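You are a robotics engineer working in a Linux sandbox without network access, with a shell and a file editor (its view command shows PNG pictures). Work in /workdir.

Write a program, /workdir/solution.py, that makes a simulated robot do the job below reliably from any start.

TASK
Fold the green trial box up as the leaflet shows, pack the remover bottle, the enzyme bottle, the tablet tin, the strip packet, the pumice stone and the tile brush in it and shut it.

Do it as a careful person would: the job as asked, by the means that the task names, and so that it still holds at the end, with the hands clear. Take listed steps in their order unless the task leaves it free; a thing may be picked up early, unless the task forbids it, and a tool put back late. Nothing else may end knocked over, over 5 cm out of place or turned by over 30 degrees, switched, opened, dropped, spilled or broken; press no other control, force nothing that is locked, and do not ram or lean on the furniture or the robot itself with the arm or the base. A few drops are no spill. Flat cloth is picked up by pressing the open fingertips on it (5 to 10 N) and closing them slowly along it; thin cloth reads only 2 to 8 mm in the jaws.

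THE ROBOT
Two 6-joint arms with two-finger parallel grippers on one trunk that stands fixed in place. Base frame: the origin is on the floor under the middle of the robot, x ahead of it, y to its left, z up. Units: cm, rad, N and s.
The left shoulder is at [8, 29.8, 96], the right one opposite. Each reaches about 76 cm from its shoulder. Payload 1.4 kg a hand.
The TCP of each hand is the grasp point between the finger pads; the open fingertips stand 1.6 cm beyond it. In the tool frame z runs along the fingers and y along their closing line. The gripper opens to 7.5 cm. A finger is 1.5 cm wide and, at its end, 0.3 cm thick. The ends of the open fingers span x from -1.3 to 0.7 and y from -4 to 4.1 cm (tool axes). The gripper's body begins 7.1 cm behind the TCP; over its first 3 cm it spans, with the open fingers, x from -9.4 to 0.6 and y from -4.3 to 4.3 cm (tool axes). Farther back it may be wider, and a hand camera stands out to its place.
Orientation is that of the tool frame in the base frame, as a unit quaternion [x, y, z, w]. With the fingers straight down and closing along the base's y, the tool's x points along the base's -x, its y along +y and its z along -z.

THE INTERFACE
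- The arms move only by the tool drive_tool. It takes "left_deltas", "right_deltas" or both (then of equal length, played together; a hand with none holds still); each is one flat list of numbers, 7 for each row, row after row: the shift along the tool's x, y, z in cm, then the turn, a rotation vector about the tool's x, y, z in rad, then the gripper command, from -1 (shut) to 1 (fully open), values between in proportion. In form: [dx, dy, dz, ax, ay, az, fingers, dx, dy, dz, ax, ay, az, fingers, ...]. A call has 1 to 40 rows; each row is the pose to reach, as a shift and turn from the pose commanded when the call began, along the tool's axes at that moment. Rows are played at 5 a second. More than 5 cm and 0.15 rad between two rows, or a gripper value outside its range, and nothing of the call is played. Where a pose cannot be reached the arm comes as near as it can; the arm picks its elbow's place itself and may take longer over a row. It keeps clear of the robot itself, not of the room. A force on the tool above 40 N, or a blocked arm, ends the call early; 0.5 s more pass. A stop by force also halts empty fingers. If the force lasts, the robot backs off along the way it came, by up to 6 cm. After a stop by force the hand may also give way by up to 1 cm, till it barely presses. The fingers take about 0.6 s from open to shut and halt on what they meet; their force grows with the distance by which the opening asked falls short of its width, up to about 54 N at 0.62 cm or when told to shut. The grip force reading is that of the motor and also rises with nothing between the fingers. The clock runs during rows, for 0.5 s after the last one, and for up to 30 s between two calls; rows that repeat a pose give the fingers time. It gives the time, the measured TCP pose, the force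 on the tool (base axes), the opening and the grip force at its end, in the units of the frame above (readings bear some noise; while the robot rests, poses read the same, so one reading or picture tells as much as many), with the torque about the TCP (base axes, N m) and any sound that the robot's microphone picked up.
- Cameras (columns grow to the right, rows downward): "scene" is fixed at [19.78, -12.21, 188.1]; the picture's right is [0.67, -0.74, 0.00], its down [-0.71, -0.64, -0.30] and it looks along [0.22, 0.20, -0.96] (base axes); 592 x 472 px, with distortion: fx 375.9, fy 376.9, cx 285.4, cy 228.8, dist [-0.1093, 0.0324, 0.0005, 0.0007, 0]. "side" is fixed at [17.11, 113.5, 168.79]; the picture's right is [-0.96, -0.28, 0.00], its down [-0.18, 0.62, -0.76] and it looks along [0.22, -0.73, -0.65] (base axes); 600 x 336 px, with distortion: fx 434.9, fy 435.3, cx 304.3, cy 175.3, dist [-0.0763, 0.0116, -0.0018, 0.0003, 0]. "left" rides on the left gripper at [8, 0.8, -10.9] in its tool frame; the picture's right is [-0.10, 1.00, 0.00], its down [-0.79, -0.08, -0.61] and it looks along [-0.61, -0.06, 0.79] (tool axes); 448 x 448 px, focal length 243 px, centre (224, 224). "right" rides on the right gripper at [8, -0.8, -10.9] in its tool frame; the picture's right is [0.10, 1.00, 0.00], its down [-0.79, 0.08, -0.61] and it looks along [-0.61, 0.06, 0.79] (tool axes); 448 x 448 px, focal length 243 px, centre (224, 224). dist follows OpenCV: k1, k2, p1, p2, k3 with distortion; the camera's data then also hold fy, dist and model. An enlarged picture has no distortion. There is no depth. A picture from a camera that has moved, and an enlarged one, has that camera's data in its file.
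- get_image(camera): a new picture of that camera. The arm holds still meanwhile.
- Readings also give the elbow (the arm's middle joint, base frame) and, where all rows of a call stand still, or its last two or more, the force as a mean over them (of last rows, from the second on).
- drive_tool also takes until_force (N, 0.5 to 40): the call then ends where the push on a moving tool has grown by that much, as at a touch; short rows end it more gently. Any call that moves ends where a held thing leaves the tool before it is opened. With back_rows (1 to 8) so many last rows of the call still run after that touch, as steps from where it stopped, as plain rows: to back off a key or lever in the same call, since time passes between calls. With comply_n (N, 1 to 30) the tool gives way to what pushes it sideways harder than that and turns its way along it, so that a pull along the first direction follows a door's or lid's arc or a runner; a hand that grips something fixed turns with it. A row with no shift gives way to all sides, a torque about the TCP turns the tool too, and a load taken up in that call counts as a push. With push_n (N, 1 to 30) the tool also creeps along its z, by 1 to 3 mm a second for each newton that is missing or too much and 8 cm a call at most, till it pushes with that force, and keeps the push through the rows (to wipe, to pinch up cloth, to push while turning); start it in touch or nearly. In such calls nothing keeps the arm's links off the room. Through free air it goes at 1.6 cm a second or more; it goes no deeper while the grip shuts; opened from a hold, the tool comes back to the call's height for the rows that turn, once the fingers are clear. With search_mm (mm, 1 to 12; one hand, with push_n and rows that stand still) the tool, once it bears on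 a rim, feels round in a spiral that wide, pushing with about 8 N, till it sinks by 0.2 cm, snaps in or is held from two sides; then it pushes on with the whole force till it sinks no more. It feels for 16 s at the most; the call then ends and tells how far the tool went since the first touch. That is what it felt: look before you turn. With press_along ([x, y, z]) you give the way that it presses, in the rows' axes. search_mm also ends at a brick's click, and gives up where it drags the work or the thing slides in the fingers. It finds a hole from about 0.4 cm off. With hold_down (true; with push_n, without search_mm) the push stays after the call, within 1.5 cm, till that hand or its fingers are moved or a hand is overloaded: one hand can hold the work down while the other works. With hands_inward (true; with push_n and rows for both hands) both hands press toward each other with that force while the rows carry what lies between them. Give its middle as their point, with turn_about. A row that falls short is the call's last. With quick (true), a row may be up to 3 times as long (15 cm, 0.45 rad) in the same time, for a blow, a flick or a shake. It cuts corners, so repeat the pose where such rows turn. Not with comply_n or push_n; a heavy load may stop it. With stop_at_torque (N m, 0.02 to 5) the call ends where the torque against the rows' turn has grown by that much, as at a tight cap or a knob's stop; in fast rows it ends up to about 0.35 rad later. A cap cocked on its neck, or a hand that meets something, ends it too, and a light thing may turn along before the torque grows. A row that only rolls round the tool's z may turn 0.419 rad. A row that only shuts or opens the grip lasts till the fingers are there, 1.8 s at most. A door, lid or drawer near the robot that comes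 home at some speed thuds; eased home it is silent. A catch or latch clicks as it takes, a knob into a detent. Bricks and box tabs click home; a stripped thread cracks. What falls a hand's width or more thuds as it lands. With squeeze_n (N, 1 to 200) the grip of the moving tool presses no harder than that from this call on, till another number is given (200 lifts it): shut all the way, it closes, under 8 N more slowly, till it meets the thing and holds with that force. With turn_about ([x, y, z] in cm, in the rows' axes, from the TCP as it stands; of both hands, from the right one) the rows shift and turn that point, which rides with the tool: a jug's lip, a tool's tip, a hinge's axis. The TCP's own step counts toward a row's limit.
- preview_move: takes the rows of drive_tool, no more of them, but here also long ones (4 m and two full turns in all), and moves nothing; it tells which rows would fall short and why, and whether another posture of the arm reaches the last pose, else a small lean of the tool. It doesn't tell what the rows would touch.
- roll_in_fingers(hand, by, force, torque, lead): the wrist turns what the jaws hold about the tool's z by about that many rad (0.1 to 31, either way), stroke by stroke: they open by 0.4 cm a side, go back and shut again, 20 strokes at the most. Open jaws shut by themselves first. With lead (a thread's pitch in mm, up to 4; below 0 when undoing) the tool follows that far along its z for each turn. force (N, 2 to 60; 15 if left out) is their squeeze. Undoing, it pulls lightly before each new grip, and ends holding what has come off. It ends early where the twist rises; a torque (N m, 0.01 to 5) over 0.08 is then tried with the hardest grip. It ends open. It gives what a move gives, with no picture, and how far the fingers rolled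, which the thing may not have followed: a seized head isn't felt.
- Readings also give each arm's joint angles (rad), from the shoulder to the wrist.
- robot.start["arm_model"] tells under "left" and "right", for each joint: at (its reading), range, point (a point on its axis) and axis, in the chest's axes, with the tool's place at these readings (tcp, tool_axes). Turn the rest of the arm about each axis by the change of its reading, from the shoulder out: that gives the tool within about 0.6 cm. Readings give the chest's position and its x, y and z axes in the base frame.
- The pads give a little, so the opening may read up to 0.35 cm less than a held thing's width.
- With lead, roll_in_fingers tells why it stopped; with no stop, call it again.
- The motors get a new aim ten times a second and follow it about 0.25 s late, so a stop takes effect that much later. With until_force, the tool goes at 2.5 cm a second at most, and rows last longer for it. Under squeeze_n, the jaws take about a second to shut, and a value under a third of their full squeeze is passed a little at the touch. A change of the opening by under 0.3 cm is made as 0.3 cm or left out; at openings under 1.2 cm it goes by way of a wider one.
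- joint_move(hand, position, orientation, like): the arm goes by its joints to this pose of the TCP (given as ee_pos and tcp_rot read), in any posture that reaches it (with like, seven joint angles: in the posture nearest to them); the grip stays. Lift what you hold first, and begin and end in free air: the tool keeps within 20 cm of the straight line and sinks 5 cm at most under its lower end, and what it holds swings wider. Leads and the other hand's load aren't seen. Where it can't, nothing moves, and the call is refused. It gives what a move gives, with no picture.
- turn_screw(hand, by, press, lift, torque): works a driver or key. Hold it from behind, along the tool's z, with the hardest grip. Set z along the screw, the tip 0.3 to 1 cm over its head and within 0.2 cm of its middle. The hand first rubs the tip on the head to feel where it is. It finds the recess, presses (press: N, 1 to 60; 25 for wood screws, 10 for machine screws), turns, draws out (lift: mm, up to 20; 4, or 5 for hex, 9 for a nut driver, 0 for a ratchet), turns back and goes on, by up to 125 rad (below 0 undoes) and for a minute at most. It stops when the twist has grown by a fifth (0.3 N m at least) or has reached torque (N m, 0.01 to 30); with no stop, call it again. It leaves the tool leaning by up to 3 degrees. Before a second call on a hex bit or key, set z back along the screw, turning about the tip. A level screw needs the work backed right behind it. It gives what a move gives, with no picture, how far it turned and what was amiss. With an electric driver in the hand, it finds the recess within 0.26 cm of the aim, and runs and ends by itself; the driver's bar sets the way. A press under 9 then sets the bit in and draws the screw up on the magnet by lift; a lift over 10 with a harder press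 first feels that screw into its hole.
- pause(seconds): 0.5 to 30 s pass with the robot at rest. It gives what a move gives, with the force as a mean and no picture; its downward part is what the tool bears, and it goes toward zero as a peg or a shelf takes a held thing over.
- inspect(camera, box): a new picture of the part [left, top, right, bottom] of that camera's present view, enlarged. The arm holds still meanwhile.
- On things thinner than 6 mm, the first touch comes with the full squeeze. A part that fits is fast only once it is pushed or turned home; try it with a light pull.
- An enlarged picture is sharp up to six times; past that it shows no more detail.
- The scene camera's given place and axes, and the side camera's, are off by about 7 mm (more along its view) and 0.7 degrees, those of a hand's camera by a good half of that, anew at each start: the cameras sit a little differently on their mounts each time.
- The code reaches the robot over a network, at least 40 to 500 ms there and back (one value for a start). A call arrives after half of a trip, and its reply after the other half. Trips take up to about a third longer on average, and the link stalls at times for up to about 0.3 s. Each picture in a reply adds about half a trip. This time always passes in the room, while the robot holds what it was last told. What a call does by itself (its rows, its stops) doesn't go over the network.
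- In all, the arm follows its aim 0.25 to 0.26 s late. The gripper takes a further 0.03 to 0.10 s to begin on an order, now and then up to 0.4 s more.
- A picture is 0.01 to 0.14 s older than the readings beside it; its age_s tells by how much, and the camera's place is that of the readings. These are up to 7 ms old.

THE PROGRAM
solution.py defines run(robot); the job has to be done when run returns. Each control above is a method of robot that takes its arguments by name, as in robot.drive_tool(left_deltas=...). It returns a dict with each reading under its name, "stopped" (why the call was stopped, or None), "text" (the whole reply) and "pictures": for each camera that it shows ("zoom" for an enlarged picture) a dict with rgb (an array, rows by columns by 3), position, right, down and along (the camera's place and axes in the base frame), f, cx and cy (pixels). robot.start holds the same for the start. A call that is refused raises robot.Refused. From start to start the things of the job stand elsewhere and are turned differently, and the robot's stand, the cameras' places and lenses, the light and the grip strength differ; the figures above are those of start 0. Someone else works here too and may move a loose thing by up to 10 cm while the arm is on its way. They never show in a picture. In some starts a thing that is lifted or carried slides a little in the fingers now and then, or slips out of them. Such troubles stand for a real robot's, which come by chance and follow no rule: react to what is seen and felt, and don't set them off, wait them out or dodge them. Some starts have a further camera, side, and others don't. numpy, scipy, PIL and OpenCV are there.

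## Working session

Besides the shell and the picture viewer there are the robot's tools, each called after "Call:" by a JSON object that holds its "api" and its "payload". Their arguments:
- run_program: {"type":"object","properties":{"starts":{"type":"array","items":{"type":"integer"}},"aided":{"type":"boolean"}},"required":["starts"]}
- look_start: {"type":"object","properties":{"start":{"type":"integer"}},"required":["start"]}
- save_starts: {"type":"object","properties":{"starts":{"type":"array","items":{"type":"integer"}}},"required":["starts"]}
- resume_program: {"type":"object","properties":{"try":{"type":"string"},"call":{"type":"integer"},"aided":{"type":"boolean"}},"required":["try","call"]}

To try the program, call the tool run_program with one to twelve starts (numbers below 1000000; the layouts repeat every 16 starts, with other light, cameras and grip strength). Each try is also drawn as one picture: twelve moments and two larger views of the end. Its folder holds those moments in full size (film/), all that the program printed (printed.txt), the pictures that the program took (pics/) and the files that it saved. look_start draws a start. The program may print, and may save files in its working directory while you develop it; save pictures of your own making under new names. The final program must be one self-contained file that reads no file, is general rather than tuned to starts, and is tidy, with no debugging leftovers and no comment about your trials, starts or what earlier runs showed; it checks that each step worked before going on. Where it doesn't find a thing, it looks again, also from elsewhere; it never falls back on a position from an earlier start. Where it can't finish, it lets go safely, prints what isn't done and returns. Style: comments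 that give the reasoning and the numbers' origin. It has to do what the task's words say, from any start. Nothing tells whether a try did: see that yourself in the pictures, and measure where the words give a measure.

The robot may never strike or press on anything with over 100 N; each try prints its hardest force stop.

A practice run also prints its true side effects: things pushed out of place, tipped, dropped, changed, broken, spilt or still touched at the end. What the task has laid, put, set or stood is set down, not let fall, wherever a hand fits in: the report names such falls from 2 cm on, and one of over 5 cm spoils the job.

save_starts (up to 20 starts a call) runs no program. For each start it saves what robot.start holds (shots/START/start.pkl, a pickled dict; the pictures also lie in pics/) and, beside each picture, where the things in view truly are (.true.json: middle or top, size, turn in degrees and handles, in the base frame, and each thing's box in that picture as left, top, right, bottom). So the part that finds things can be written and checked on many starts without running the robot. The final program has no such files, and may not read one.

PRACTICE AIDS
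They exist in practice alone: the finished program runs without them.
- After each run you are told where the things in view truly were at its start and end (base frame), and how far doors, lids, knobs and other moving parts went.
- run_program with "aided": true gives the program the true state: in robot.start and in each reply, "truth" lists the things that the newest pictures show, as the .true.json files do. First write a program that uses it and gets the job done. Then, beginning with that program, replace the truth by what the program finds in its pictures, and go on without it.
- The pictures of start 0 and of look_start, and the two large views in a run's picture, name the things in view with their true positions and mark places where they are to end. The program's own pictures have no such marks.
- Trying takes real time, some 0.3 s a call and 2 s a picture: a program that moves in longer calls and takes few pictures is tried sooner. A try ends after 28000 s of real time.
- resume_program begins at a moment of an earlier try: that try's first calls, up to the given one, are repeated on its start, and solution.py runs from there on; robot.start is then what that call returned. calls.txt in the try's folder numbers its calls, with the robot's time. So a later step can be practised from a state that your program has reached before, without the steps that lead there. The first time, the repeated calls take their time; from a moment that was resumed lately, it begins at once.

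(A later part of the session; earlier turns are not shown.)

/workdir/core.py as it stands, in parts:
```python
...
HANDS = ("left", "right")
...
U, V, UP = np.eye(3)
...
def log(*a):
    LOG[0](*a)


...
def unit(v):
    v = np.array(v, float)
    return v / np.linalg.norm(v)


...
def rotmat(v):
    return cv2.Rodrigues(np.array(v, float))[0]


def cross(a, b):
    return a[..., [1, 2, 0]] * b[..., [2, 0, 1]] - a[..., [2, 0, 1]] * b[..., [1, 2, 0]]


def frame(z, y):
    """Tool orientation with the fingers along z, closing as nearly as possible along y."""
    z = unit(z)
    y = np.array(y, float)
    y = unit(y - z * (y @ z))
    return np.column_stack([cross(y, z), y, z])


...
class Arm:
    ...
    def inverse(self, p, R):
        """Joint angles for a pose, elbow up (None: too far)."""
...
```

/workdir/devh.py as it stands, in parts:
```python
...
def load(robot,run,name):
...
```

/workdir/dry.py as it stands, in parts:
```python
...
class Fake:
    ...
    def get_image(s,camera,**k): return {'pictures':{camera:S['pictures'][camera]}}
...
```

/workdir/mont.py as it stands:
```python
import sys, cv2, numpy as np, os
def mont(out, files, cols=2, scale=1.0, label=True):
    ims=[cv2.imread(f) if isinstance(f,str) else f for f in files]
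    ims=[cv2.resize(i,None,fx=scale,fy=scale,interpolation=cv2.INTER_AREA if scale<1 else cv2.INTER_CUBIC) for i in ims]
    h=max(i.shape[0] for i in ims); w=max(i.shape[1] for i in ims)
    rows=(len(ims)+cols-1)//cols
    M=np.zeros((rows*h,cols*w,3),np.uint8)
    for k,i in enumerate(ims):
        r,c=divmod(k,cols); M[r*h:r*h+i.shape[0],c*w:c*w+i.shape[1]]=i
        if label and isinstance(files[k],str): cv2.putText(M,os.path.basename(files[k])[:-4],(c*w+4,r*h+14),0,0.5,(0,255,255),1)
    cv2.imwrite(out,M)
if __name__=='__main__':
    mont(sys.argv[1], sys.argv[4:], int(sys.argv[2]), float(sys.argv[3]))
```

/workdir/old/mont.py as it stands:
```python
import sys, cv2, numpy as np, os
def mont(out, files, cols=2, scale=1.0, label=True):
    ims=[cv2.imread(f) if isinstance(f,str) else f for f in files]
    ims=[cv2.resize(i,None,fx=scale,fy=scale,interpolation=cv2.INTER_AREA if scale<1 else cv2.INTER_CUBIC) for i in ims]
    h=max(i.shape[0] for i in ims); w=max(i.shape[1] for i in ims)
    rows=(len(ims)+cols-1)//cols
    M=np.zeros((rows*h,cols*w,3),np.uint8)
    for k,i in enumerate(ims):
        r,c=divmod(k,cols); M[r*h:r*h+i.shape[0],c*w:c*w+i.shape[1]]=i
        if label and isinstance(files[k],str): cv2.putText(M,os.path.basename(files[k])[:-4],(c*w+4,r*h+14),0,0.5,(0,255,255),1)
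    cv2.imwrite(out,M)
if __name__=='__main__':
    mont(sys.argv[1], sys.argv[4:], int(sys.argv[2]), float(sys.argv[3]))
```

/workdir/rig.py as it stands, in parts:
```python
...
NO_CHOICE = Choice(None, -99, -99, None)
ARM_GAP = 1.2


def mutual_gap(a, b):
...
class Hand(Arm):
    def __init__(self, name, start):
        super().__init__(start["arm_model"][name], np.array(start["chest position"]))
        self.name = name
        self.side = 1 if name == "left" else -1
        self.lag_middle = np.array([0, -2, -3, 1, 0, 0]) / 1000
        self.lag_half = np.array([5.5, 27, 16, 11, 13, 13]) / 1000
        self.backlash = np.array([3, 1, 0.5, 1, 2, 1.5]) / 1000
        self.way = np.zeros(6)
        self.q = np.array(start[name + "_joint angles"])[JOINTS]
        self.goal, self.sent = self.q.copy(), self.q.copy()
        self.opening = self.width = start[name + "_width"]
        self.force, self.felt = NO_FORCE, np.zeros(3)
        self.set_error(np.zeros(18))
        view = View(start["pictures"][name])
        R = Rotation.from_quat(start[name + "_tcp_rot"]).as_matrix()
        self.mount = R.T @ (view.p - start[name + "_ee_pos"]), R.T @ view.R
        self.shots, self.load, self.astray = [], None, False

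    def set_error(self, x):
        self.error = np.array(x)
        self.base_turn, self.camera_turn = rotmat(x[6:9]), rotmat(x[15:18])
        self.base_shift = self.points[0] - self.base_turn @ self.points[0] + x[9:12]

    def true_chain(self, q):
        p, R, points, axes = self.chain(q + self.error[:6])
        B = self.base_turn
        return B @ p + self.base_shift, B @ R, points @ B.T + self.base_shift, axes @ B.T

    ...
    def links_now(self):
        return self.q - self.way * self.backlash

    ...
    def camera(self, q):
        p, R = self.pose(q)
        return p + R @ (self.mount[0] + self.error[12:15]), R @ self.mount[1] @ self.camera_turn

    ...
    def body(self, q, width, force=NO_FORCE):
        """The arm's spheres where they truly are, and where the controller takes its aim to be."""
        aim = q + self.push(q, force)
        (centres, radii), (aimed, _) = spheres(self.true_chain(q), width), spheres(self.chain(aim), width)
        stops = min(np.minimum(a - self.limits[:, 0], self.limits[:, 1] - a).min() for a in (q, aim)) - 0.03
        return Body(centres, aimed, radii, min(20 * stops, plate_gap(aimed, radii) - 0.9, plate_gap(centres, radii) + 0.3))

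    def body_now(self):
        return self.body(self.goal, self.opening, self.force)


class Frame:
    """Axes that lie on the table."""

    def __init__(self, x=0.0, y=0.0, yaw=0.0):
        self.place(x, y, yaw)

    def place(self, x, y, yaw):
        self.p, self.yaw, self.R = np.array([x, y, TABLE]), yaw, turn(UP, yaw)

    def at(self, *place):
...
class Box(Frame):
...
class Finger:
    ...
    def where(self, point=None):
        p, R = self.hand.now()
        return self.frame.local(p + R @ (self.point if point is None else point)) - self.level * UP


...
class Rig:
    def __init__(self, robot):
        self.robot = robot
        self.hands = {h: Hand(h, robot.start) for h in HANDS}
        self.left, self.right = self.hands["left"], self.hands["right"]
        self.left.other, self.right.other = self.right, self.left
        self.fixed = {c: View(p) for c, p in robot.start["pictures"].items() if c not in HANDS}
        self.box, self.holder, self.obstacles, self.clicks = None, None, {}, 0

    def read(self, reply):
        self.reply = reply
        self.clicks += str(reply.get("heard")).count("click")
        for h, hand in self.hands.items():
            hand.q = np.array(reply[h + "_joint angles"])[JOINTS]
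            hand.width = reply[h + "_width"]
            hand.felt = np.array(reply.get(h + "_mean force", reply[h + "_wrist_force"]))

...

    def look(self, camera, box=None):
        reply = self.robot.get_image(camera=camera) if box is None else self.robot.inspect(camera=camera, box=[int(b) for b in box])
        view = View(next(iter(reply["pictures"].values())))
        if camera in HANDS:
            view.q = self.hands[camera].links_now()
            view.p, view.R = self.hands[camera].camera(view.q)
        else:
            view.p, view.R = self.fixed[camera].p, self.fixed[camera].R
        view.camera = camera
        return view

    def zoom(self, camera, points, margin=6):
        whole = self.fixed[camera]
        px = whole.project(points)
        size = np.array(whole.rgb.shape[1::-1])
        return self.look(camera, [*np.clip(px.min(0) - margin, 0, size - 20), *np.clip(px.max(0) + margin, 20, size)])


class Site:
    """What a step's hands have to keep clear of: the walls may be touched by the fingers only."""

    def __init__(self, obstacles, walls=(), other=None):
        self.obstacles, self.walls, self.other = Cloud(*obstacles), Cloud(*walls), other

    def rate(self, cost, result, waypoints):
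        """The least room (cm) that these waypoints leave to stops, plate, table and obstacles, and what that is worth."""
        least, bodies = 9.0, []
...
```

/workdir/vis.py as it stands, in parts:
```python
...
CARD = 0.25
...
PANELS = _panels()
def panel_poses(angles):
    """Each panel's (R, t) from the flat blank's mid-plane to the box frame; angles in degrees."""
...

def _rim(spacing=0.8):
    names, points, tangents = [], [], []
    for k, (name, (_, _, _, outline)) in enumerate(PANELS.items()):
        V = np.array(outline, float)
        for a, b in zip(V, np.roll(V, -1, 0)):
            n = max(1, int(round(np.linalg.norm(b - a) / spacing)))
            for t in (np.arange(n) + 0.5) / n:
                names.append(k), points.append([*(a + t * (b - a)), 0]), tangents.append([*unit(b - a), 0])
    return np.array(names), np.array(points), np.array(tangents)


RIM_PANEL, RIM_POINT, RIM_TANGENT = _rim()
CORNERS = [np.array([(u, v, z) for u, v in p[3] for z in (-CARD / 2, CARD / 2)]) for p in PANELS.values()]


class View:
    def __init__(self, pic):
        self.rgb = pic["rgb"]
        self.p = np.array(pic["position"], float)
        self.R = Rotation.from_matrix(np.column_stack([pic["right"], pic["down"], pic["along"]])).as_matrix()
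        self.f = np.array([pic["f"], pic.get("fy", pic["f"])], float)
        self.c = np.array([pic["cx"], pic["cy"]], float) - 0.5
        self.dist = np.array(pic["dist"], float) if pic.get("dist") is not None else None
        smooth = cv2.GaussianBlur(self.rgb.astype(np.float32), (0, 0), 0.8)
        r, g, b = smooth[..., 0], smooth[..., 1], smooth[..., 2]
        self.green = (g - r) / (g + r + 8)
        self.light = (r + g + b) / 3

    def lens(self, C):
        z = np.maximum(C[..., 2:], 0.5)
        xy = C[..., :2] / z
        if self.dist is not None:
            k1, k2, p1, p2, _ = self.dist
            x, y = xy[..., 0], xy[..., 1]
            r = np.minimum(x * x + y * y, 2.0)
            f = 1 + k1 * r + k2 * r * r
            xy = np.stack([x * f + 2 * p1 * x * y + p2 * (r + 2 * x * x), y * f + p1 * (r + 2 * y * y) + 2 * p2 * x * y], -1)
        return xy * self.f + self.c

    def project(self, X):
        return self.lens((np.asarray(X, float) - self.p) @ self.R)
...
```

```bash
cd /workdir && python3 - <<'E'
s=open('vis.py').read()
a=s.index('def _rim(')
s=s[:a]+'''def _rim(spacing=0.8):
    names, points, tangents = [], [], []
    for k, (_, _, _, corners) in enumerate(PANELS.values()):
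        corners = np.array(corners, float)
        for a, b in zip(corners, np.roll(corners, -1, 0)):
            n = max(1, int(round(np.linalg.norm(b - a) / spacing)))
            for t in (np.arange(n) + 0.5) / n:
                names.append(k), points.append([*(a + t * (b - a)), 0]), tangents.append([*unit(b - a), 0])
    return np.array(names), np.array(points), np.array(tangents)


RIM_PANEL, RIM_POINT, RIM_TANGENT = _rim()
CORNERS = [np.array([(u, v, 0) for u, v in panel[3]]) for panel in PANELS.values()]


def folded(poses, flat, panel):
    """Points of the flat blank, each on its panel (by number), in the box frame."""
    turns, shifts = (np.array(part)[panel] for part in zip(*poses.values()))
    return np.einsum("nij,nj->ni", turns, flat) + shifts


WOOD = np.array([-0.10, -0.35])
CARD_TINT = np.array([0.47, 0.42])


def pose_of(pic):
    return np.array(pic["position"], float), Rotation.from_matrix(np.column_stack([pic["right"], pic["down"], pic["along"]])).as_matrix()


class View:
    def __init__(self, pic, wood=WOOD):
        self.p, self.R = pose_of(pic)
        self.f = np.array([pic["f"], pic.get("fy", pic["f"])], float)
        self.c = np.array([pic["cx"], pic["cy"]], float) - 0.5
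        self.dist = pic.get("dist")
        self.rgb = cv2.GaussianBlur(pic["rgb"].astype(np.float32), (0, 0), 0.8)
        self.size = np.array(self.rgb.shape[1::-1])
        logs = np.log(self.rgb + 6)
        logs[..., 0] = np.where(self.rgb[..., 0] > 248, np.maximum(logs[..., 0], logs[..., 1] - wood[0]), logs[..., 0])
        self.tint = (logs[..., 1:] - logs[..., :1] - wood).astype(np.float32)
        self.tint[self.rgb.min(2) > 245] = 0.09, 0.26
        green, blue, light = self.tint[..., 0], self.tint[..., 1], self.rgb.mean(2)
        card, table = (green > 0.35) & (blue < green + 0.3), np.hypot(green, blue) < 0.12
        dark = max(1.15 * np.percentile(light[card], 75) if card.sum() > 2000 else 0, 0.72 * np.median(light[table]) if table.sum() > 2000 else 0)
        self.tint[(light < min(dark, 170)) & (np.abs(green - 0.09) < 0.11) & (np.abs(blue - 0.33) < 0.2)] = np.nan
        self.card = np.where(blue < green + 0.3, np.clip((green - 0.27) / 0.08, -1, 1), np.nan)

    def lens(self, C):
        """Pixels of points given in the camera's frame."""
        xy = C[..., :2] / np.maximum(C[..., 2:], 0.01)
        if self.dist is not None:
            k1, k2, p1, p2, _ = self.dist
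            x, y = xy[..., 0], xy[..., 1]
            r = np.minimum(x * x + y * y, 2.0)
            f = 1 + k1 * r + k2 * r * r
            xy = np.stack([x * f + 2 * p1 * x * y + p2 * (r + 2 * x * x), y * f + p1 * (r + 2 * y * y) + 2 * p2 * x * y], -1)
        return np.clip(xy * self.f + self.c, -3e4, 3e4)

    def project(self, X):
        return self.lens((np.asarray(X, float) - self.p) @ self.R)

    def holds(self, px):
        return ((px >= 0) & (px <= self.size - 1)).all(-1)

    def mask(self, polygons, scale=1.0):
        """The pixels that these convex polygons, given in the camera's frame, cover."""
        mask = np.zeros(np.round(self.size[::-1] * scale).astype(int), np.uint8)
        for C in polygons:
            ahead = C[:, 2] > 1
            if not ahead.all():
                step, cut = np.roll(C, -1, 0) - C, ahead != np.roll(ahead, -1)
                C = np.vstack([C[ahead], C[cut] + step[cut] * (1 - C[cut, 2:]) / step[cut, 2:]])
            if len(C):
                px = (self.lens(C) + 0.5) * scale - 0.5
                cv2.fillConvexPoly(mask, cv2.convexHull(np.round(px * 8).astype(np.int32)), 1, shift=3)
        return mask

    def hide(self, solids):
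        """Blank out what lies behind these convex solids."""
        mask = self.mask([(corners - self.p) @ self.R for corners in solids]) > 0
        self.tint[mask] = self.card[mask] = np.nan


def sample(image, px):
    px = px.astype(np.float32)
    return cv2.remap(image, px[..., 0], px[..., 1], cv2.INTER_LINEAR, borderMode=cv2.BORDER_CONSTANT, borderValue=[np.nan] * 4)


def silhouette(view, R, t, poses, scale=1.0):
    """Mask of the box whose frame lies at (R, t) in the camera's frame."""
    return view.mask([(corners @ turned.T + shift) @ R.T + t for corners, (turned, shift) in zip(CORNERS, poses.values())], scale)


Outline = namedtuple("Outline", "flat panel px normal scale")


def outline(view, R, t, poses):
    """Points where the box's green faces should end against the background; the cut edges are brown."""
    def place(flat):
        return folded(poses, flat, RIM_PANEL) @ R.T + t

    middle = place(RIM_POINT)
    flat = RIM_POINT - CARD / 2 * UP * np.sign(((place(RIM_POINT + UP) - middle) * middle).sum(1))[:, None]
    C = place(flat)
    px, scale = view.lens(C), np.maximum(view.f[0] / np.maximum(C[:, 2], 1), 7)
    along, inward = (view.lens(place(flat + 0.1 * d)) - px for d in (RIM_TANGENT, cross(UP[None], RIM_TANGENT)))
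    normal = along[:, ::-1] * [1, -1] / (np.linalg.norm(along, axis=1)[:, None] + 1e-9)
    normal *= np.where((inward * normal).sum(1) > 0, -1, 1)[:, None]
    mask, keep = silhouette(view, R, t, poses).astype(np.float32), C[:, 2] > 3
    for gap in (0.25, 0.7):
        keep &= sample(mask, (px + gap * scale[:, None] * normal)[None])[0] == 0
    return Outline(flat[keep], RIM_PANEL[keep], px[keep], normal[keep], scale[keep])


def across(image, line, offsets):
    """Samples of an image at these offsets (cm) along each normal of an outline."""
    if not len(line.px):
        return np.zeros((0, len(offsets)))
    return sample(image, line.px[:, None] + np.asarray(offsets)[None, :, None] * (line.scale[:, None] * line.normal)[:, None])


def find_edges(view, line, span):
    """How far (cm) along each normal the card really ends (nan: not seen)."""
    s = np.arange(-span - 0.8, span + 0.8, 0.05)
    sums = np.cumsum(np.nan_to_num(across(view.card, line, s)), 1)
    k = np.arange(14, len(s) - 14)
    inside, outside = (sums[:, k - 3] - sums[:, k - 13]) / 10, (sums[:, k + 12] - sums[:, k + 2]) / 10
    step = (inside > 0.55) * (outside < -0.55) * (inside - outside + (2 * sums[:, k] - sums[:, k - 4] - sums[:, k + 4]) / 4)
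    best = k[(step * np.exp(-0.1 * (s[k] / span) ** 2)).argmax(1)]
    green = across(view.tint[..., 0], line, s)[np.arange(len(best))[:, None], best[:, None] + np.arange(-9, 10)]
    high, low = green[:, :3].mean(1)[:, None], green[:, -3:].mean(1)[:, None]
    rise = np.clip((green[:, 3:-3] - low) / np.maximum(high - low, 0.1) - 0.5, -0.5, 0.5)
    return np.where(step.max(1) > 0, s[best] + 0.05 * rise.sum(1), np.nan)


Fit = namedtuple("Fit", "x spread count share shares")


def align(views, state, start, spread, spans, guess=None):
    """Fit parameters so that the box's outline lies on the edges seen; state(x) gives (R, t, panel poses) for each view."""
    x = np.array(start if guess is None else guess, float)
    for span in spans:
        marks = []
        for view, s in zip(views, state(x)):
            line = outline(view, *s)
            off = find_edges(view, line, span)
            line = Outline(*(part[np.isfinite(off)] for part in line))
            marks.append((view, line, line.px + (off[np.isfinite(off)] * line.scale)[:, None] * line.normal))

        def miss(x):
            return np.concatenate([((view.lens(folded(poses, line.flat, line.panel) @ R.T + t) - goal) * line.normal).sum(1) / line.scale
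                                   for (view, line, goal), (R, t, poses) in zip(marks, state(x))])

        trust = np.concatenate([np.full(len(goal), min(1, 25 / (len(goal) + 1)) / 0.25 ** 2) for _, _, goal in marks])
        r, last = miss(x), x
        J = np.stack([(miss(x + 1e-4 * e) - r) / 1e-4 for e in np.eye(len(x))], 1)
        for _ in range(3):
            w = trust / (1 + ((r + J @ (x - last)) / (span / 3)) ** 2)
            H = J.T @ (J * w[:, None]) + np.diag(spread ** -2.0)
            x = last - np.linalg.solve(H, J.T @ (w * r) + (last - start) / spread ** 2)
    agree = []
    for view, s in zip(views, state(x)):
        card = across(view.card, outline(view, *s), (-0.6, -0.35, 0.35, 0.6))
        card = card[np.isfinite(card).all(1)]
        agree.append((card[:, :2].max(1) > 0) & (card[:, 2:].min(1) < 0))
    count = sum(map(len, agree))
    return Fit(x, np.sqrt(np.diag(np.linalg.inv(H))), count, sum(a.sum() for a in agree) / max(count, 1), [a.sum() / max(len(a), 1) for a in agree])
'''
open('vis.py','w').write(s)

s=open('rig.py').read()
s=s.replace('''        view = View(start["pictures"][name])
        R = Rotation.from_quat(start[name + "_tcp_rot"]).as_matrix()
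        self.mount = R.T @ (view.p - start[name + "_ee_pos"]), R.T @ view.R
        self.shots, self.load, self.astray = [], None, False''','''        eye, axes = pose_of(start["pictures"][name])
        R = Rotation.from_quat(start[name + "_tcp_rot"]).as_matrix()
        self.mount = R.T @ (eye - start[name + "_ee_pos"]), R.T @ axes
        self.load, self.astray = None, False''')
s=s.replace('''    def body_now(self):
        return self.body(self.goal, self.opening, self.force)
''','''    def body_now(self):
        return self.body(self.goal, self.opening, self.force)

    def solids(self, whole=True):
        """Convex solids that enclose the fingers and the rest of the hand, and those for the links."""
        p, R, points, _ = self.true_chain(self.links_now())
        half = self.width / 2
        finger = np.array([(x, half + y, z) for xs, ys, z in (((-1.2, 1), (-0.3, 0.6), 1.9), ((-6.5, 1), (-0.3, 2.2), -3), ((-9, 1), (-0.3, 3), -7)) for x in xs for y in ys])
        parts = [finger, finger * [1, -1, 1], list(product((-9.8, 1.2), (-7, 7), (-5, -9)))]
        if whole:
            parts += [list(product((-8.6, 0), (-4.2, 4.2), (-9, -20))), list(product((0, 11), (-2.2, 2.2), (-8.5, -14)))]
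        return [np.array(part) @ R.T + p for part in parts] + [np.vstack([a + BALL, b + BALL]) for a, b in zip(points[:4], points[1:5]) if whole]
''')
s=s.replace('''ARM_GAP = 1.2
''','''ARM_GAP = 1.2
BALL = np.array([5.5 * unit(d) for d in product((-1, 0, 1), repeat=3) if any(d)])
''')
a=s.index('    def look(self'); b=s.index('class Site')
s=s[:a]+'''    def look(self, camera, box=None):
        reply = self.robot.get_image(camera=camera) if box is None else self.robot.inspect(camera=camera, box=[int(b) for b in box])
        view = View(next(iter(reply["pictures"].values())), self.wood.get(camera, WOOD))
        view.camera = camera
        if camera in HANDS:
            view.q = self.hands[camera].links_now()
            view.p, view.R = self.hands[camera].camera(view.q)
        else:
            view.p, view.R = self.fixed[camera].p, self.fixed[camera].R
        view.hide([solid for hand in self.hands.values() for solid in hand.solids(hand.name != camera)])
        return view

    def zoom(self, camera, points, margin=10):
        whole = self.fixed[camera]
        px = whole.project(points)
        return self.look(camera, [*np.clip(px.min(0) - margin, 0, whole.size - 60), *np.clip(px.max(0) + margin, 60, whole.size)])


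'''+s[b:]
s=s.replace("self.box, self.holder, self.obstacles, self.clicks = None, None, {}, 0","self.box, self.holder, self.obstacles, self.wood, self.clicks = None, None, {}, {}, 0")
open('rig.py','w').write(s)
E
cat > /tmp/caltest.py <<'E'
import sys,os,glob,json; sys.path.insert(0,'/workdir'); os.chdir('/tmp/dry')
from rig import *
import pickle,time
np.set_printoptions(precision=2,suppress=True,linewidth=220)
ERROR_PRIOR = np.r_[[0.04] * 6, 0.008, 0.02, 0.008, 1.5, 0.8, 0.8, [0.4] * 3, [0.006] * 3]
def pic(f):
    d=json.load(open(f[:-4]+'.json')); d['rgb']=cv2.imread(f)[:,:,::-1]; return d
def calibrate(hand, shots, box, spans):
    poses = panel_poses(box.angles)
    def state(x):
        hand.set_error(x)
        return [(R.T @ box.R, R.T @ (box.p - p), poses) for p, R in (hand.camera(view.q) for view in shots)]
    fit = align(shots, state, np.zeros(18), ERROR_PRIOR, spans, hand.error)
    res=[]
    for v,s in zip(shots,state(fit.x)):
        o=find_edges(v,outline(v,*s),1.0); res.append(o[np.isfinite(o)])
    return fit,res
for s in map(int,sys.argv[1:]):
    st=pickle.load(open(f'/workdir/runs/043_start{s}/st_cal.pkl','rb')); box=Box(*st['box'])
    class S: start=pickle.load(open(f'/workdir/shots/{s}/start.pkl','rb'))
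    rig=Rig(S)
    for h,H in rig.hands.items():
        shots=[]; t0=time.time(); hist=[]
        for f in sorted(glob.glob(f'/workdir/runs/043_start{s}/pics/*_{h}.png'))[1:]:
            v=View(pic(f)); R=v.R@H.mount[1].T; v.q=H.inverse(v.p-R@H.mount[0],R); H.q=v.q; e=H.error.copy(); H.set_error(np.zeros(18)); v.hide(H.solids(False)); H.set_error(e)
            shots.append(v); fit,res=calibrate(H,shots,box,(4,4,3,2,1,0.6) if len(shots)<4 else (2.5,1.2,0.6)); hist.append(round(fit.shares[-1]*9))
        fit,res=calibrate(H,shots,box,(0.6,0.4)); r=np.concatenate(res)
        t=np.concatenate([v.tint[v.card>0.9] for v in shots])
        print(s,h,''.join(map(str,hist)),'share %.2f min %.2f'%(fit.share,min(fit.shares)),'mean %.3f med|r| %.3f p90 %.2f'%(r.mean(),np.median(abs(r)),np.percentile(abs(r),90)),'%.0fs'%(time.time()-t0),'card',np.median(t,0),np.std([np.median(v.tint[v.card>0.9],0) for v in shots],0))
E
python3 /tmp/caltest.py 0 1 2 3 4 5 > /tmp/o1 2>&1 & python3 /tmp/caltest.py 6 8 11 12 13 15 > /tmp/o2 2>&1; wait; cat /tmp/o1 /tmp/o2
```

```text
0 left 999999999999 share 1.00 min 1.00 mean 0.023 med|r| 0.077 p90 0.19 2s card [0.43 0.33] [0. 0.]
0 right 999999999999 share 1.00 min 0.98 mean 0.010 med|r| 0.077 p90 0.26 2s card [0.43 0.35] [0. 0.]
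1 left 999999998999 share 0.99 min 0.94 mean 0.008 med|r| 0.043 p90 0.13 2s card [0.5  0.48] [0. 0.]
1 right 999999999999 share 1.00 min 0.99 mean 0.003 med|r| 0.043 p90 0.14 2s card [0.58 0.6 ] [0. 0.]
2 left 999999999999 share 1.00 min 0.99 mean -0.004 med|r| 0.055 p90 0.15 2s card [0.47 0.39] [0. 0.]
2 right 557999999998 share 0.89 min 0.62 mean 0.024 med|r| 0.059 p90 0.18 2s card [0.51 0.46] [0. 0.]
3 left 999999789999 share 0.97 min 0.83 mean -0.001 med|r| 0.061 p90 0.20 2s card [0.43 0.36] [0. 0.]
3 right 999999999999 share 1.00 min 0.99 mean 0.017 med|r| 0.045 p90 0.17 2s card [0.45 0.4 ] [0.   0.01]
4 left 989999999999 share 1.00 min 0.94 mean 0.016 med|r| 0.056 p90 0.17 3s card [0.43 0.35] [0. 0.]
4 right 999997999999 share 0.99 min 0.82 mean 0.031 med|r| 0.049 p90 0.24 2s card [0.48 0.42] [0. 0.]
5 left 999999999992 share 0.93 min 0.20 mean -0.022 med|r| 0.070 p90 0.25 2s card [0.51 0.54] [0. 0.]
5 right 999999999999 share 0.94 min 0.30 mean 0.046 med|r| 0.058 p90 0.17 2s card [0.54 0.6 ] [0. 0.]
6 left 999999979999 share 0.99 min 0.82 mean 0.006 med|r| 0.053 p90 0.16 2s card [0.46 0.44] [0. 0.]
6 right 678949999998 share 0.93 min 0.71 mean 0.001 med|r| 0.070 p90 0.16 2s card [0.5  0.49] [0. 0.]
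8 left 999999999999 share 1.00 min 1.00 mean 0.006 med|r| 0.053 p90 0.16 2s card [0.42 0.33] [0. 0.]
8 right 999999999999 share 1.00 min 0.99 mean 0.008 med|r| 0.078 p90 0.22 2s card [0.49 0.45] [0. 0.]
11 left 999999999999 share 1.00 min 0.98 mean 0.009 med|r| 0.067 p90 0.23 2s card [0.49 0.47] [0. 0.]
11 right 999909999999 share 0.89 min 0.00 mean 0.034 med|r| 0.064 p90 0.30 2s card [0.43 0.37] [0. 0.]
12 left 999999999999 share 0.99 min 0.85 mean 0.019 med|r| 0.058 p90 0.22 2s card [0.53 0.56] [0. 0.]
12 right 899999999999 share 0.97 min 0.51 mean 0.031 med|r| 0.038 p90 0.17 2s card [0.51 0.54] [0. 0.]
13 left 999999999999 share 1.00 min 1.00 mean 0.016 med|r| 0.047 p90 0.16 2s card [0.49 0.44] [0. 0.]
13 right 999999979999 share 1.00 min 0.99 mean 0.000 med|r| 0.075 p90 0.19 2s card [0.48 0.44] [0. 0.]
15 left 999999999999 share 1.00 min 0.96 mean 0.003 med|r| 0.065 p90 0.19 3s card [0.45 0.36] [0. 0.]
15 right 999999999999 share 1.00 min 0.88 mean 0.014 med|r| 0.070 p90 0.22 2s card [0.47 0.42] [0. 0.]
```

```bash
cd /workdir && cat >> /tmp/caltest.py <<'E'
        for i,(v,sh) in enumerate(zip(shots,fit.shares)):
            if sh<0.75:
                p,R=H.camera(v.q); im=v.rgb[:,:,::-1].astype(np.uint8).copy(); im[np.isnan(v.card)]//=2; im[np.isnan(v.card),0]+=60
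                for x in outline(v,R.T@box.R,R.T@(box.p-p),panel_poses({})).px: cv2.circle(im,tuple(np.round(x).astype(int)),2,(0,0,255),-1)
                cv2.imwrite(f'/tmp/bad_{s}{h[0]}{i}.png',im); print('  ',i,v.q,sh)
E
rm -f /tmp/bad_*; python3 /tmp/caltest.py 2 5 6 11 12 | grep '^  '; python3 mont.py v/a.png 5 0.7 /tmp/bad_*.png
```

```text
   1 [0.8  0.5  1.74 0.73 1.08 0.05] 0.620253164556962
   2 [ 1.    0.83  1.22  1.34  1.44 -0.29] 0.7142857142857143
   11 [ 0.16  1.28  0.34  1.31  1.08 -0.71] 0.2033898305084746
   5 [ 0.8   0.75  1.49  0.25  1.67 -1.8 ] 0.3013698630136986
   1 [0.78 0.5  1.73 0.74 1.08 0.02] 0.7088607594936709
   4 [ 0.98  0.83  1.21  1.35  1.44 -0.29] 0.7272727272727273
   4 [0.63 1.15 0.42 0.98 1.56 1.13] 0.0
   8 [ 0.86  1.31  0.36  1.07  1.61 -0.99] 0.10810810810810811
   3 [ 0.41  1.17  0.5   1.19  1.19 -0.98] 0.5116279069767442
```

View /workdir/v/a.png

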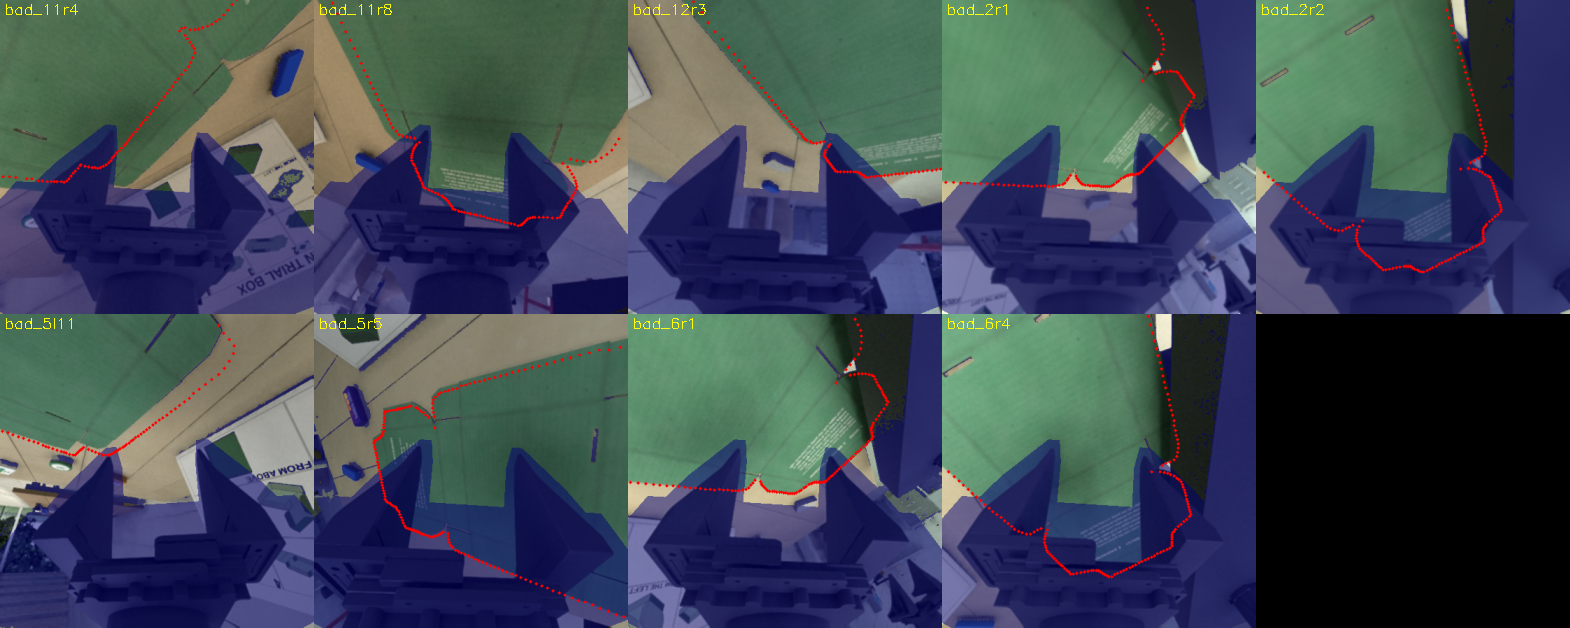

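```bash
cd /workdir && python3 - <<'E'
s=open('/tmp/caltest.py').read()
s=s[:s.index("        for i,(v,sh) in enumerate")]+'''        files=sorted(glob.glob(f'/workdir/runs/043_start{s}/pics/*_{h}.png'))[1:]
        for i,(v,sh) in enumerate(zip(shots,fit.shares)):
            if v.q[2]<0.62 or (sh<0.6):
                p,R=H.camera(v.q)
                def st1(x): return [((R@rotmat(x[:3])).T@box.R,(R@rotmat(x[:3])).T@(box.p-p-x[3:]),panel_poses({}))]
                f1=align([v],st1,np.zeros(6),np.array([.1]*3+[3.]*3),(4,4,3,2,1,.6,.4))
                print('  ',s,h,i,v.q,'prev',shots[i-1].q,'sh %.2f'%sh,'age',json.load(open(files[i][:-4]+'.json'))['age_s'],'rot',R@f1.x[:3]*57,'d',f1.x[3:],'%.2f'%f1.share)
'''
open('/tmp/caltest.py','w').write(s)
E
python3 /tmp/caltest.py 0 1 2 3 4 5 > /tmp/o1 2>&1 & python3 /tmp/caltest.py 6 8 11 12 13 15 > /tmp/o2 2>&1; wait; cat /tmp/o1 /tmp/o2 | grep '^  ' | cut -c1-200 | sed 's/  */ /g' | sort -k1,1n | awk 'NR%2==0 || /sh 0\.[0-5]/'
```

```text
 0 right 8 [ 0.99 1.17 0.6 0.96 1.66 -0.88] prev [0.64 1.13 0.62 1.2 1.09 1.5 ] sh 1.00 age 0.03 rot [ 0.17 0. -0.23] d [-0.2 -0.27 -0.03] 1.00
 5 left 11 [ 0.16 1.28 0.34 1.31 1.08 -0.71] prev [ 0.09 0.7 1.42 1.08 1.46 -1.81] sh 0.20 age 0.043 rot [-0.83 -2.5 -0.25] d [1.05 0.49 0.69] 1.00
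 5 right 5 [ 0.8 0.75 1.49 0.25 1.67 -1.8 ] prev [ 0.84 0.75 1.14 1.26 1.36 -1.88] sh 0.30 age 0.023 rot [ 0.07 -0.19 0.31] d [-0.63 0.09 -0.06] 1.00
 5 right 9 [0.36 1.25 0.46 1.36 1.2 1.82] prev [1.03 0.83 0.91 1.1 1.79 1.02] sh 1.00 age 0.037 rot [-0.02 -0.05 0.15] d [-0.01 0.03 0. ] 1.00
 8 right 5 [0.63 1.17 0.53 1.25 1.09 1.5 ] prev [0.77 0.77 1.14 0.67 1.62 1.23] sh 1.00 age 0.124 rot [ 0.42 -0.01 0.31] d [-0.08 -0.16 -0.2 ] 1.00
 11 left 9 [ 0.62 1.16 0.55 1.24 1.84 -1.33] prev [ 0.23 0.56 1.66 0.96 1.46 -1.67] sh 1.00 age 0.019 rot [0.3 0.12 0.11] d [-0.03 0.16 0.08] 1.00
 11 right 4 [0.63 1.15 0.42 0.98 1.56 1.13] prev [0.92 0.95 0.91 1.21 2. 0.79] sh 0.00 age 0.044 rot [1.38 0.91 0.26] d [-0.16 0.39 -0.52] 0.02
 11 right 8 [ 0.86 1.31 0.36 1.07 1.61 -0.99] prev [ 0.71 0.97 0.9 1.13 1.23 -0.71] sh 0.11 age 0.025 rot [-0.1 0.44 -0.1 ] d [-0.7 -1.06 -0.28] 1.00
 12 right 3 [ 0.41 1.17 0.5 1.19 1.19 -0.98] prev [0.56 0.57 1.47 0.97 1.71 0.06] sh 0.51 age 0.022 rot [0.13 0.1 0.26] d [-0.68 -0.02 -0.16] 1.00
 15 left 11 [0.65 1.16 0.52 1.17 1.72 1.69] prev [ 0.85 0.13 2.38 0.12 1.57 -1.68] sh 1.00 age 0.018 rot [-0.7 0.75 -0.24] d [-0.42 0.42 0.78] 1.00
```

```bash
cd /workdir && cat > /tmp/cal2.py <<'E'
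exec(open('/tmp/caltest.py').read().split("for s in map")[0])
for s,h in ((11,'right'),(5,'left'),(5,'right'),(12,'right'),(0,'right'),(8,'right')):
    st=pickle.load(open(f'/workdir/runs/043_start{s}/st_cal.pkl','rb')); box=Box(*st['box'])
    class S: start=pickle.load(open(f'/workdir/shots/{s}/start.pkl','rb'))
    rig=Rig(S); H=rig.hands[h]; shots=[]
    for f in sorted(glob.glob(f'/workdir/runs/043_start{s}/pics/*_{h}.png'))[1:]:
        v=View(pic(f)); R=v.R@H.mount[1].T; v.q=H.inverse(v.p-R@H.mount[0],R); H.q=v.q; v.hide(H.solids(False)); v.nom=v.p.copy(),v.R.copy()
        shots.append(v)
    print(s,h)
    for v in shots:
        p,R=v.nom; pp,RR=H.camera(v.q)
        def st1(x): return [((rotmat(x[:3])@R).T@box.R,(rotmat(x[:3])@R).T@(box.p-p-x[3:]),panel_poses({}))]
        f1=max((align([v],st1,np.zeros(6),np.array([.1]*3+[3.]*3),(5,4,3,2,1,.6,.4),g) for g in np.vstack([np.zeros(6),np.eye(6)[:3]*.1,np.eye(6)[:3]*-.1])),key=lambda f:f.share*f.count)
        print('  ',v.q,'ikerr %.2f'%np.linalg.norm(pp-p),'rot',(f1.x[:3]*57).round(1),'d',f1.x[3:].round(1),'%.2f'%f1.share,'sd %.1f'%f1.spread[3:].max())
    if s==5 : break
E
python3 /tmp/cal2.py | sed 's/  */ /g'
```

```text
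11 right
 [0.25 0.72 1.26 0.88 1.04 0.07] ikerr 0.00 rot [-0.9 6.1 -2.3] d [-1.1 0.7 1.6] 1.00 sd 0.4
 [0.65 0.53 1.78 0.31 1.23 0.13] ikerr 0.00 rot [-2.6 5.1 -2.2] d [-1.1 -0. 0.8] 0.99 sd 0.6
 [0.64 0.84 1.28 0.45 1.75 0.35] ikerr 0.01 rot [-0.9 3.7 -0.9] d [-1.6 -0.2 0.4] 1.00 sd 1.7
 [0.92 0.95 0.91 1.21 2. 0.79] ikerr 0.01 rot [-3.2 1.9 -2.8] d [-0.7 1.1 0.9] 0.98 sd 0.4
 [0.63 1.15 0.42 0.98 1.56 1.13] ikerr 0.01 rot [1.8 1.2 0.3] d [-0.2 0.5 -0.7] 0.02 sd 3.0
 [0.46 1.26 0.67 1.32 1.02 1.73] ikerr 0.00 rot [-0.7 1.6 -2.4] d [-0.5 0. 1.3] 1.00 sd 1.9
 [0.51 0.82 1.31 1.04 1.11 1.81] ikerr 0.00 rot [-3.8 -6.1 -1.6] d [-3.2 0.4 5. ] 0.87 sd 2.0
 [ 0.71 0.97 0.9 1.13 1.23 -0.71] ikerr 0.00 rot [-2.9 3.1 -2.8] d [-1.4 -0.1 0.6] 1.00 sd 1.3
 [ 0.86 1.31 0.36 1.07 1.61 -0.99] ikerr 0.01 rot [-3.1 3.8 -2.3] d [-1.3 -1.4 0.1] 1.00 sd 1.8
 [ 1.05 0.93 0.95 1.3 2.13 -1.88] ikerr 0.01 rot [-2.6 -0.3 -2.6] d [-0.5 0.4 0.8] 1.00 sd 1.8
 [ 0.88 0.44 1.75 0.67 1.74 -1.82] ikerr 0.01 rot [ 3.4 0.3 -2.8] d [-1.5 -3.3 1.2] 0.57 sd 1.2
 [ 0.25 0.64 1.35 1.21 0.98 -1.75] ikerr 0.00 rot [-1.7 5.3 -1.8] d [-1.1 0.2 0.3] 1.00 sd 0.8
5 left
 [-0.16 0.49 1.92 0.4 1.11 0.19] ikerr 0.00 rot [ 2.7 -1.7 -2.5] d [-0.7 0. 0.1] 1.00 sd 2.0
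 [0.5 0.35 1.75 0.75 1.78 0.89] ikerr 0.00 rot [ 1. -2.7 -2.7] d [-1.7 -0.4 -0.5] 1.00 sd 0.6
 [0.09 1. 1.08 1.19 1.09 1.53] ikerr 0.01 rot [ 1.2 -0.4 -3.5] d [-0.4 -0.2 -1. ] 1.00 sd 2.0
 [ 0.19 0.24 2.48 -0.2 1.44 1.85] ikerr 0.00 rot [ 3.4 -1.3 -0.1] d [-0.1 1. 0.3] 0.86 sd 2.7
 [ 0.66 0.88 0.94 1.19 1.93 -0.1 ] ikerr 0.00 rot [ 0.6 -1.3 -2.6] d [-0.8 -0.7 0.3] 1.00 sd 1.8
 [ 0.48 0.59 1.78 0.41 2.15 -0.35] ikerr 0.00 rot [ 1.5 -1.4 -2. ] d [-1.2 -0.9 0.6] 1.00 sd 1.6
 [ 0.34 -0.19 2.46 0.24 1.34 -1.53] ikerr 0.00 rot [ 1.1 -3.2 -2.4] d [-0.2 -0.5 1.3] 1.00 sd 1.1
 [ 1. 0.2 2.08 0.55 1.97 -1.57] ikerr 0.00 rot [-0.6 -1.1 -3.1] d [-0.4 -0.9 1.3] 1.00 sd 1.4
 [ 0.8 0.7 1.62 1.26 1.99 -1.59] ikerr 0.00 rot [-0.9 -0.9 -3.3] d [-0.4 -2.2 0.2] 1.00 sd 1.9
 [ 0.25 0.24 2.06 0.94 1.28 -1.63] ikerr 0.00 rot [ 0.1 -3.5 -3.6] d [ 0.1 -0.9 -0. ] 1.00 sd 1.7
 [ 0.09 0.7 1.42 1.08 1.46 -1.81] ikerr 0.00 rot [ 0.9 -2.9 -3.6] d [-0. -1.4 0.5] 1.00 sd 1.0
 [ 0.16 1.28 0.34 1.31 1.08 -0.71] ikerr 0.01 rot [ 0.1 -6.4 -3.1] d [0.4 0.1 0.4] 1.00 sd 1.6
```

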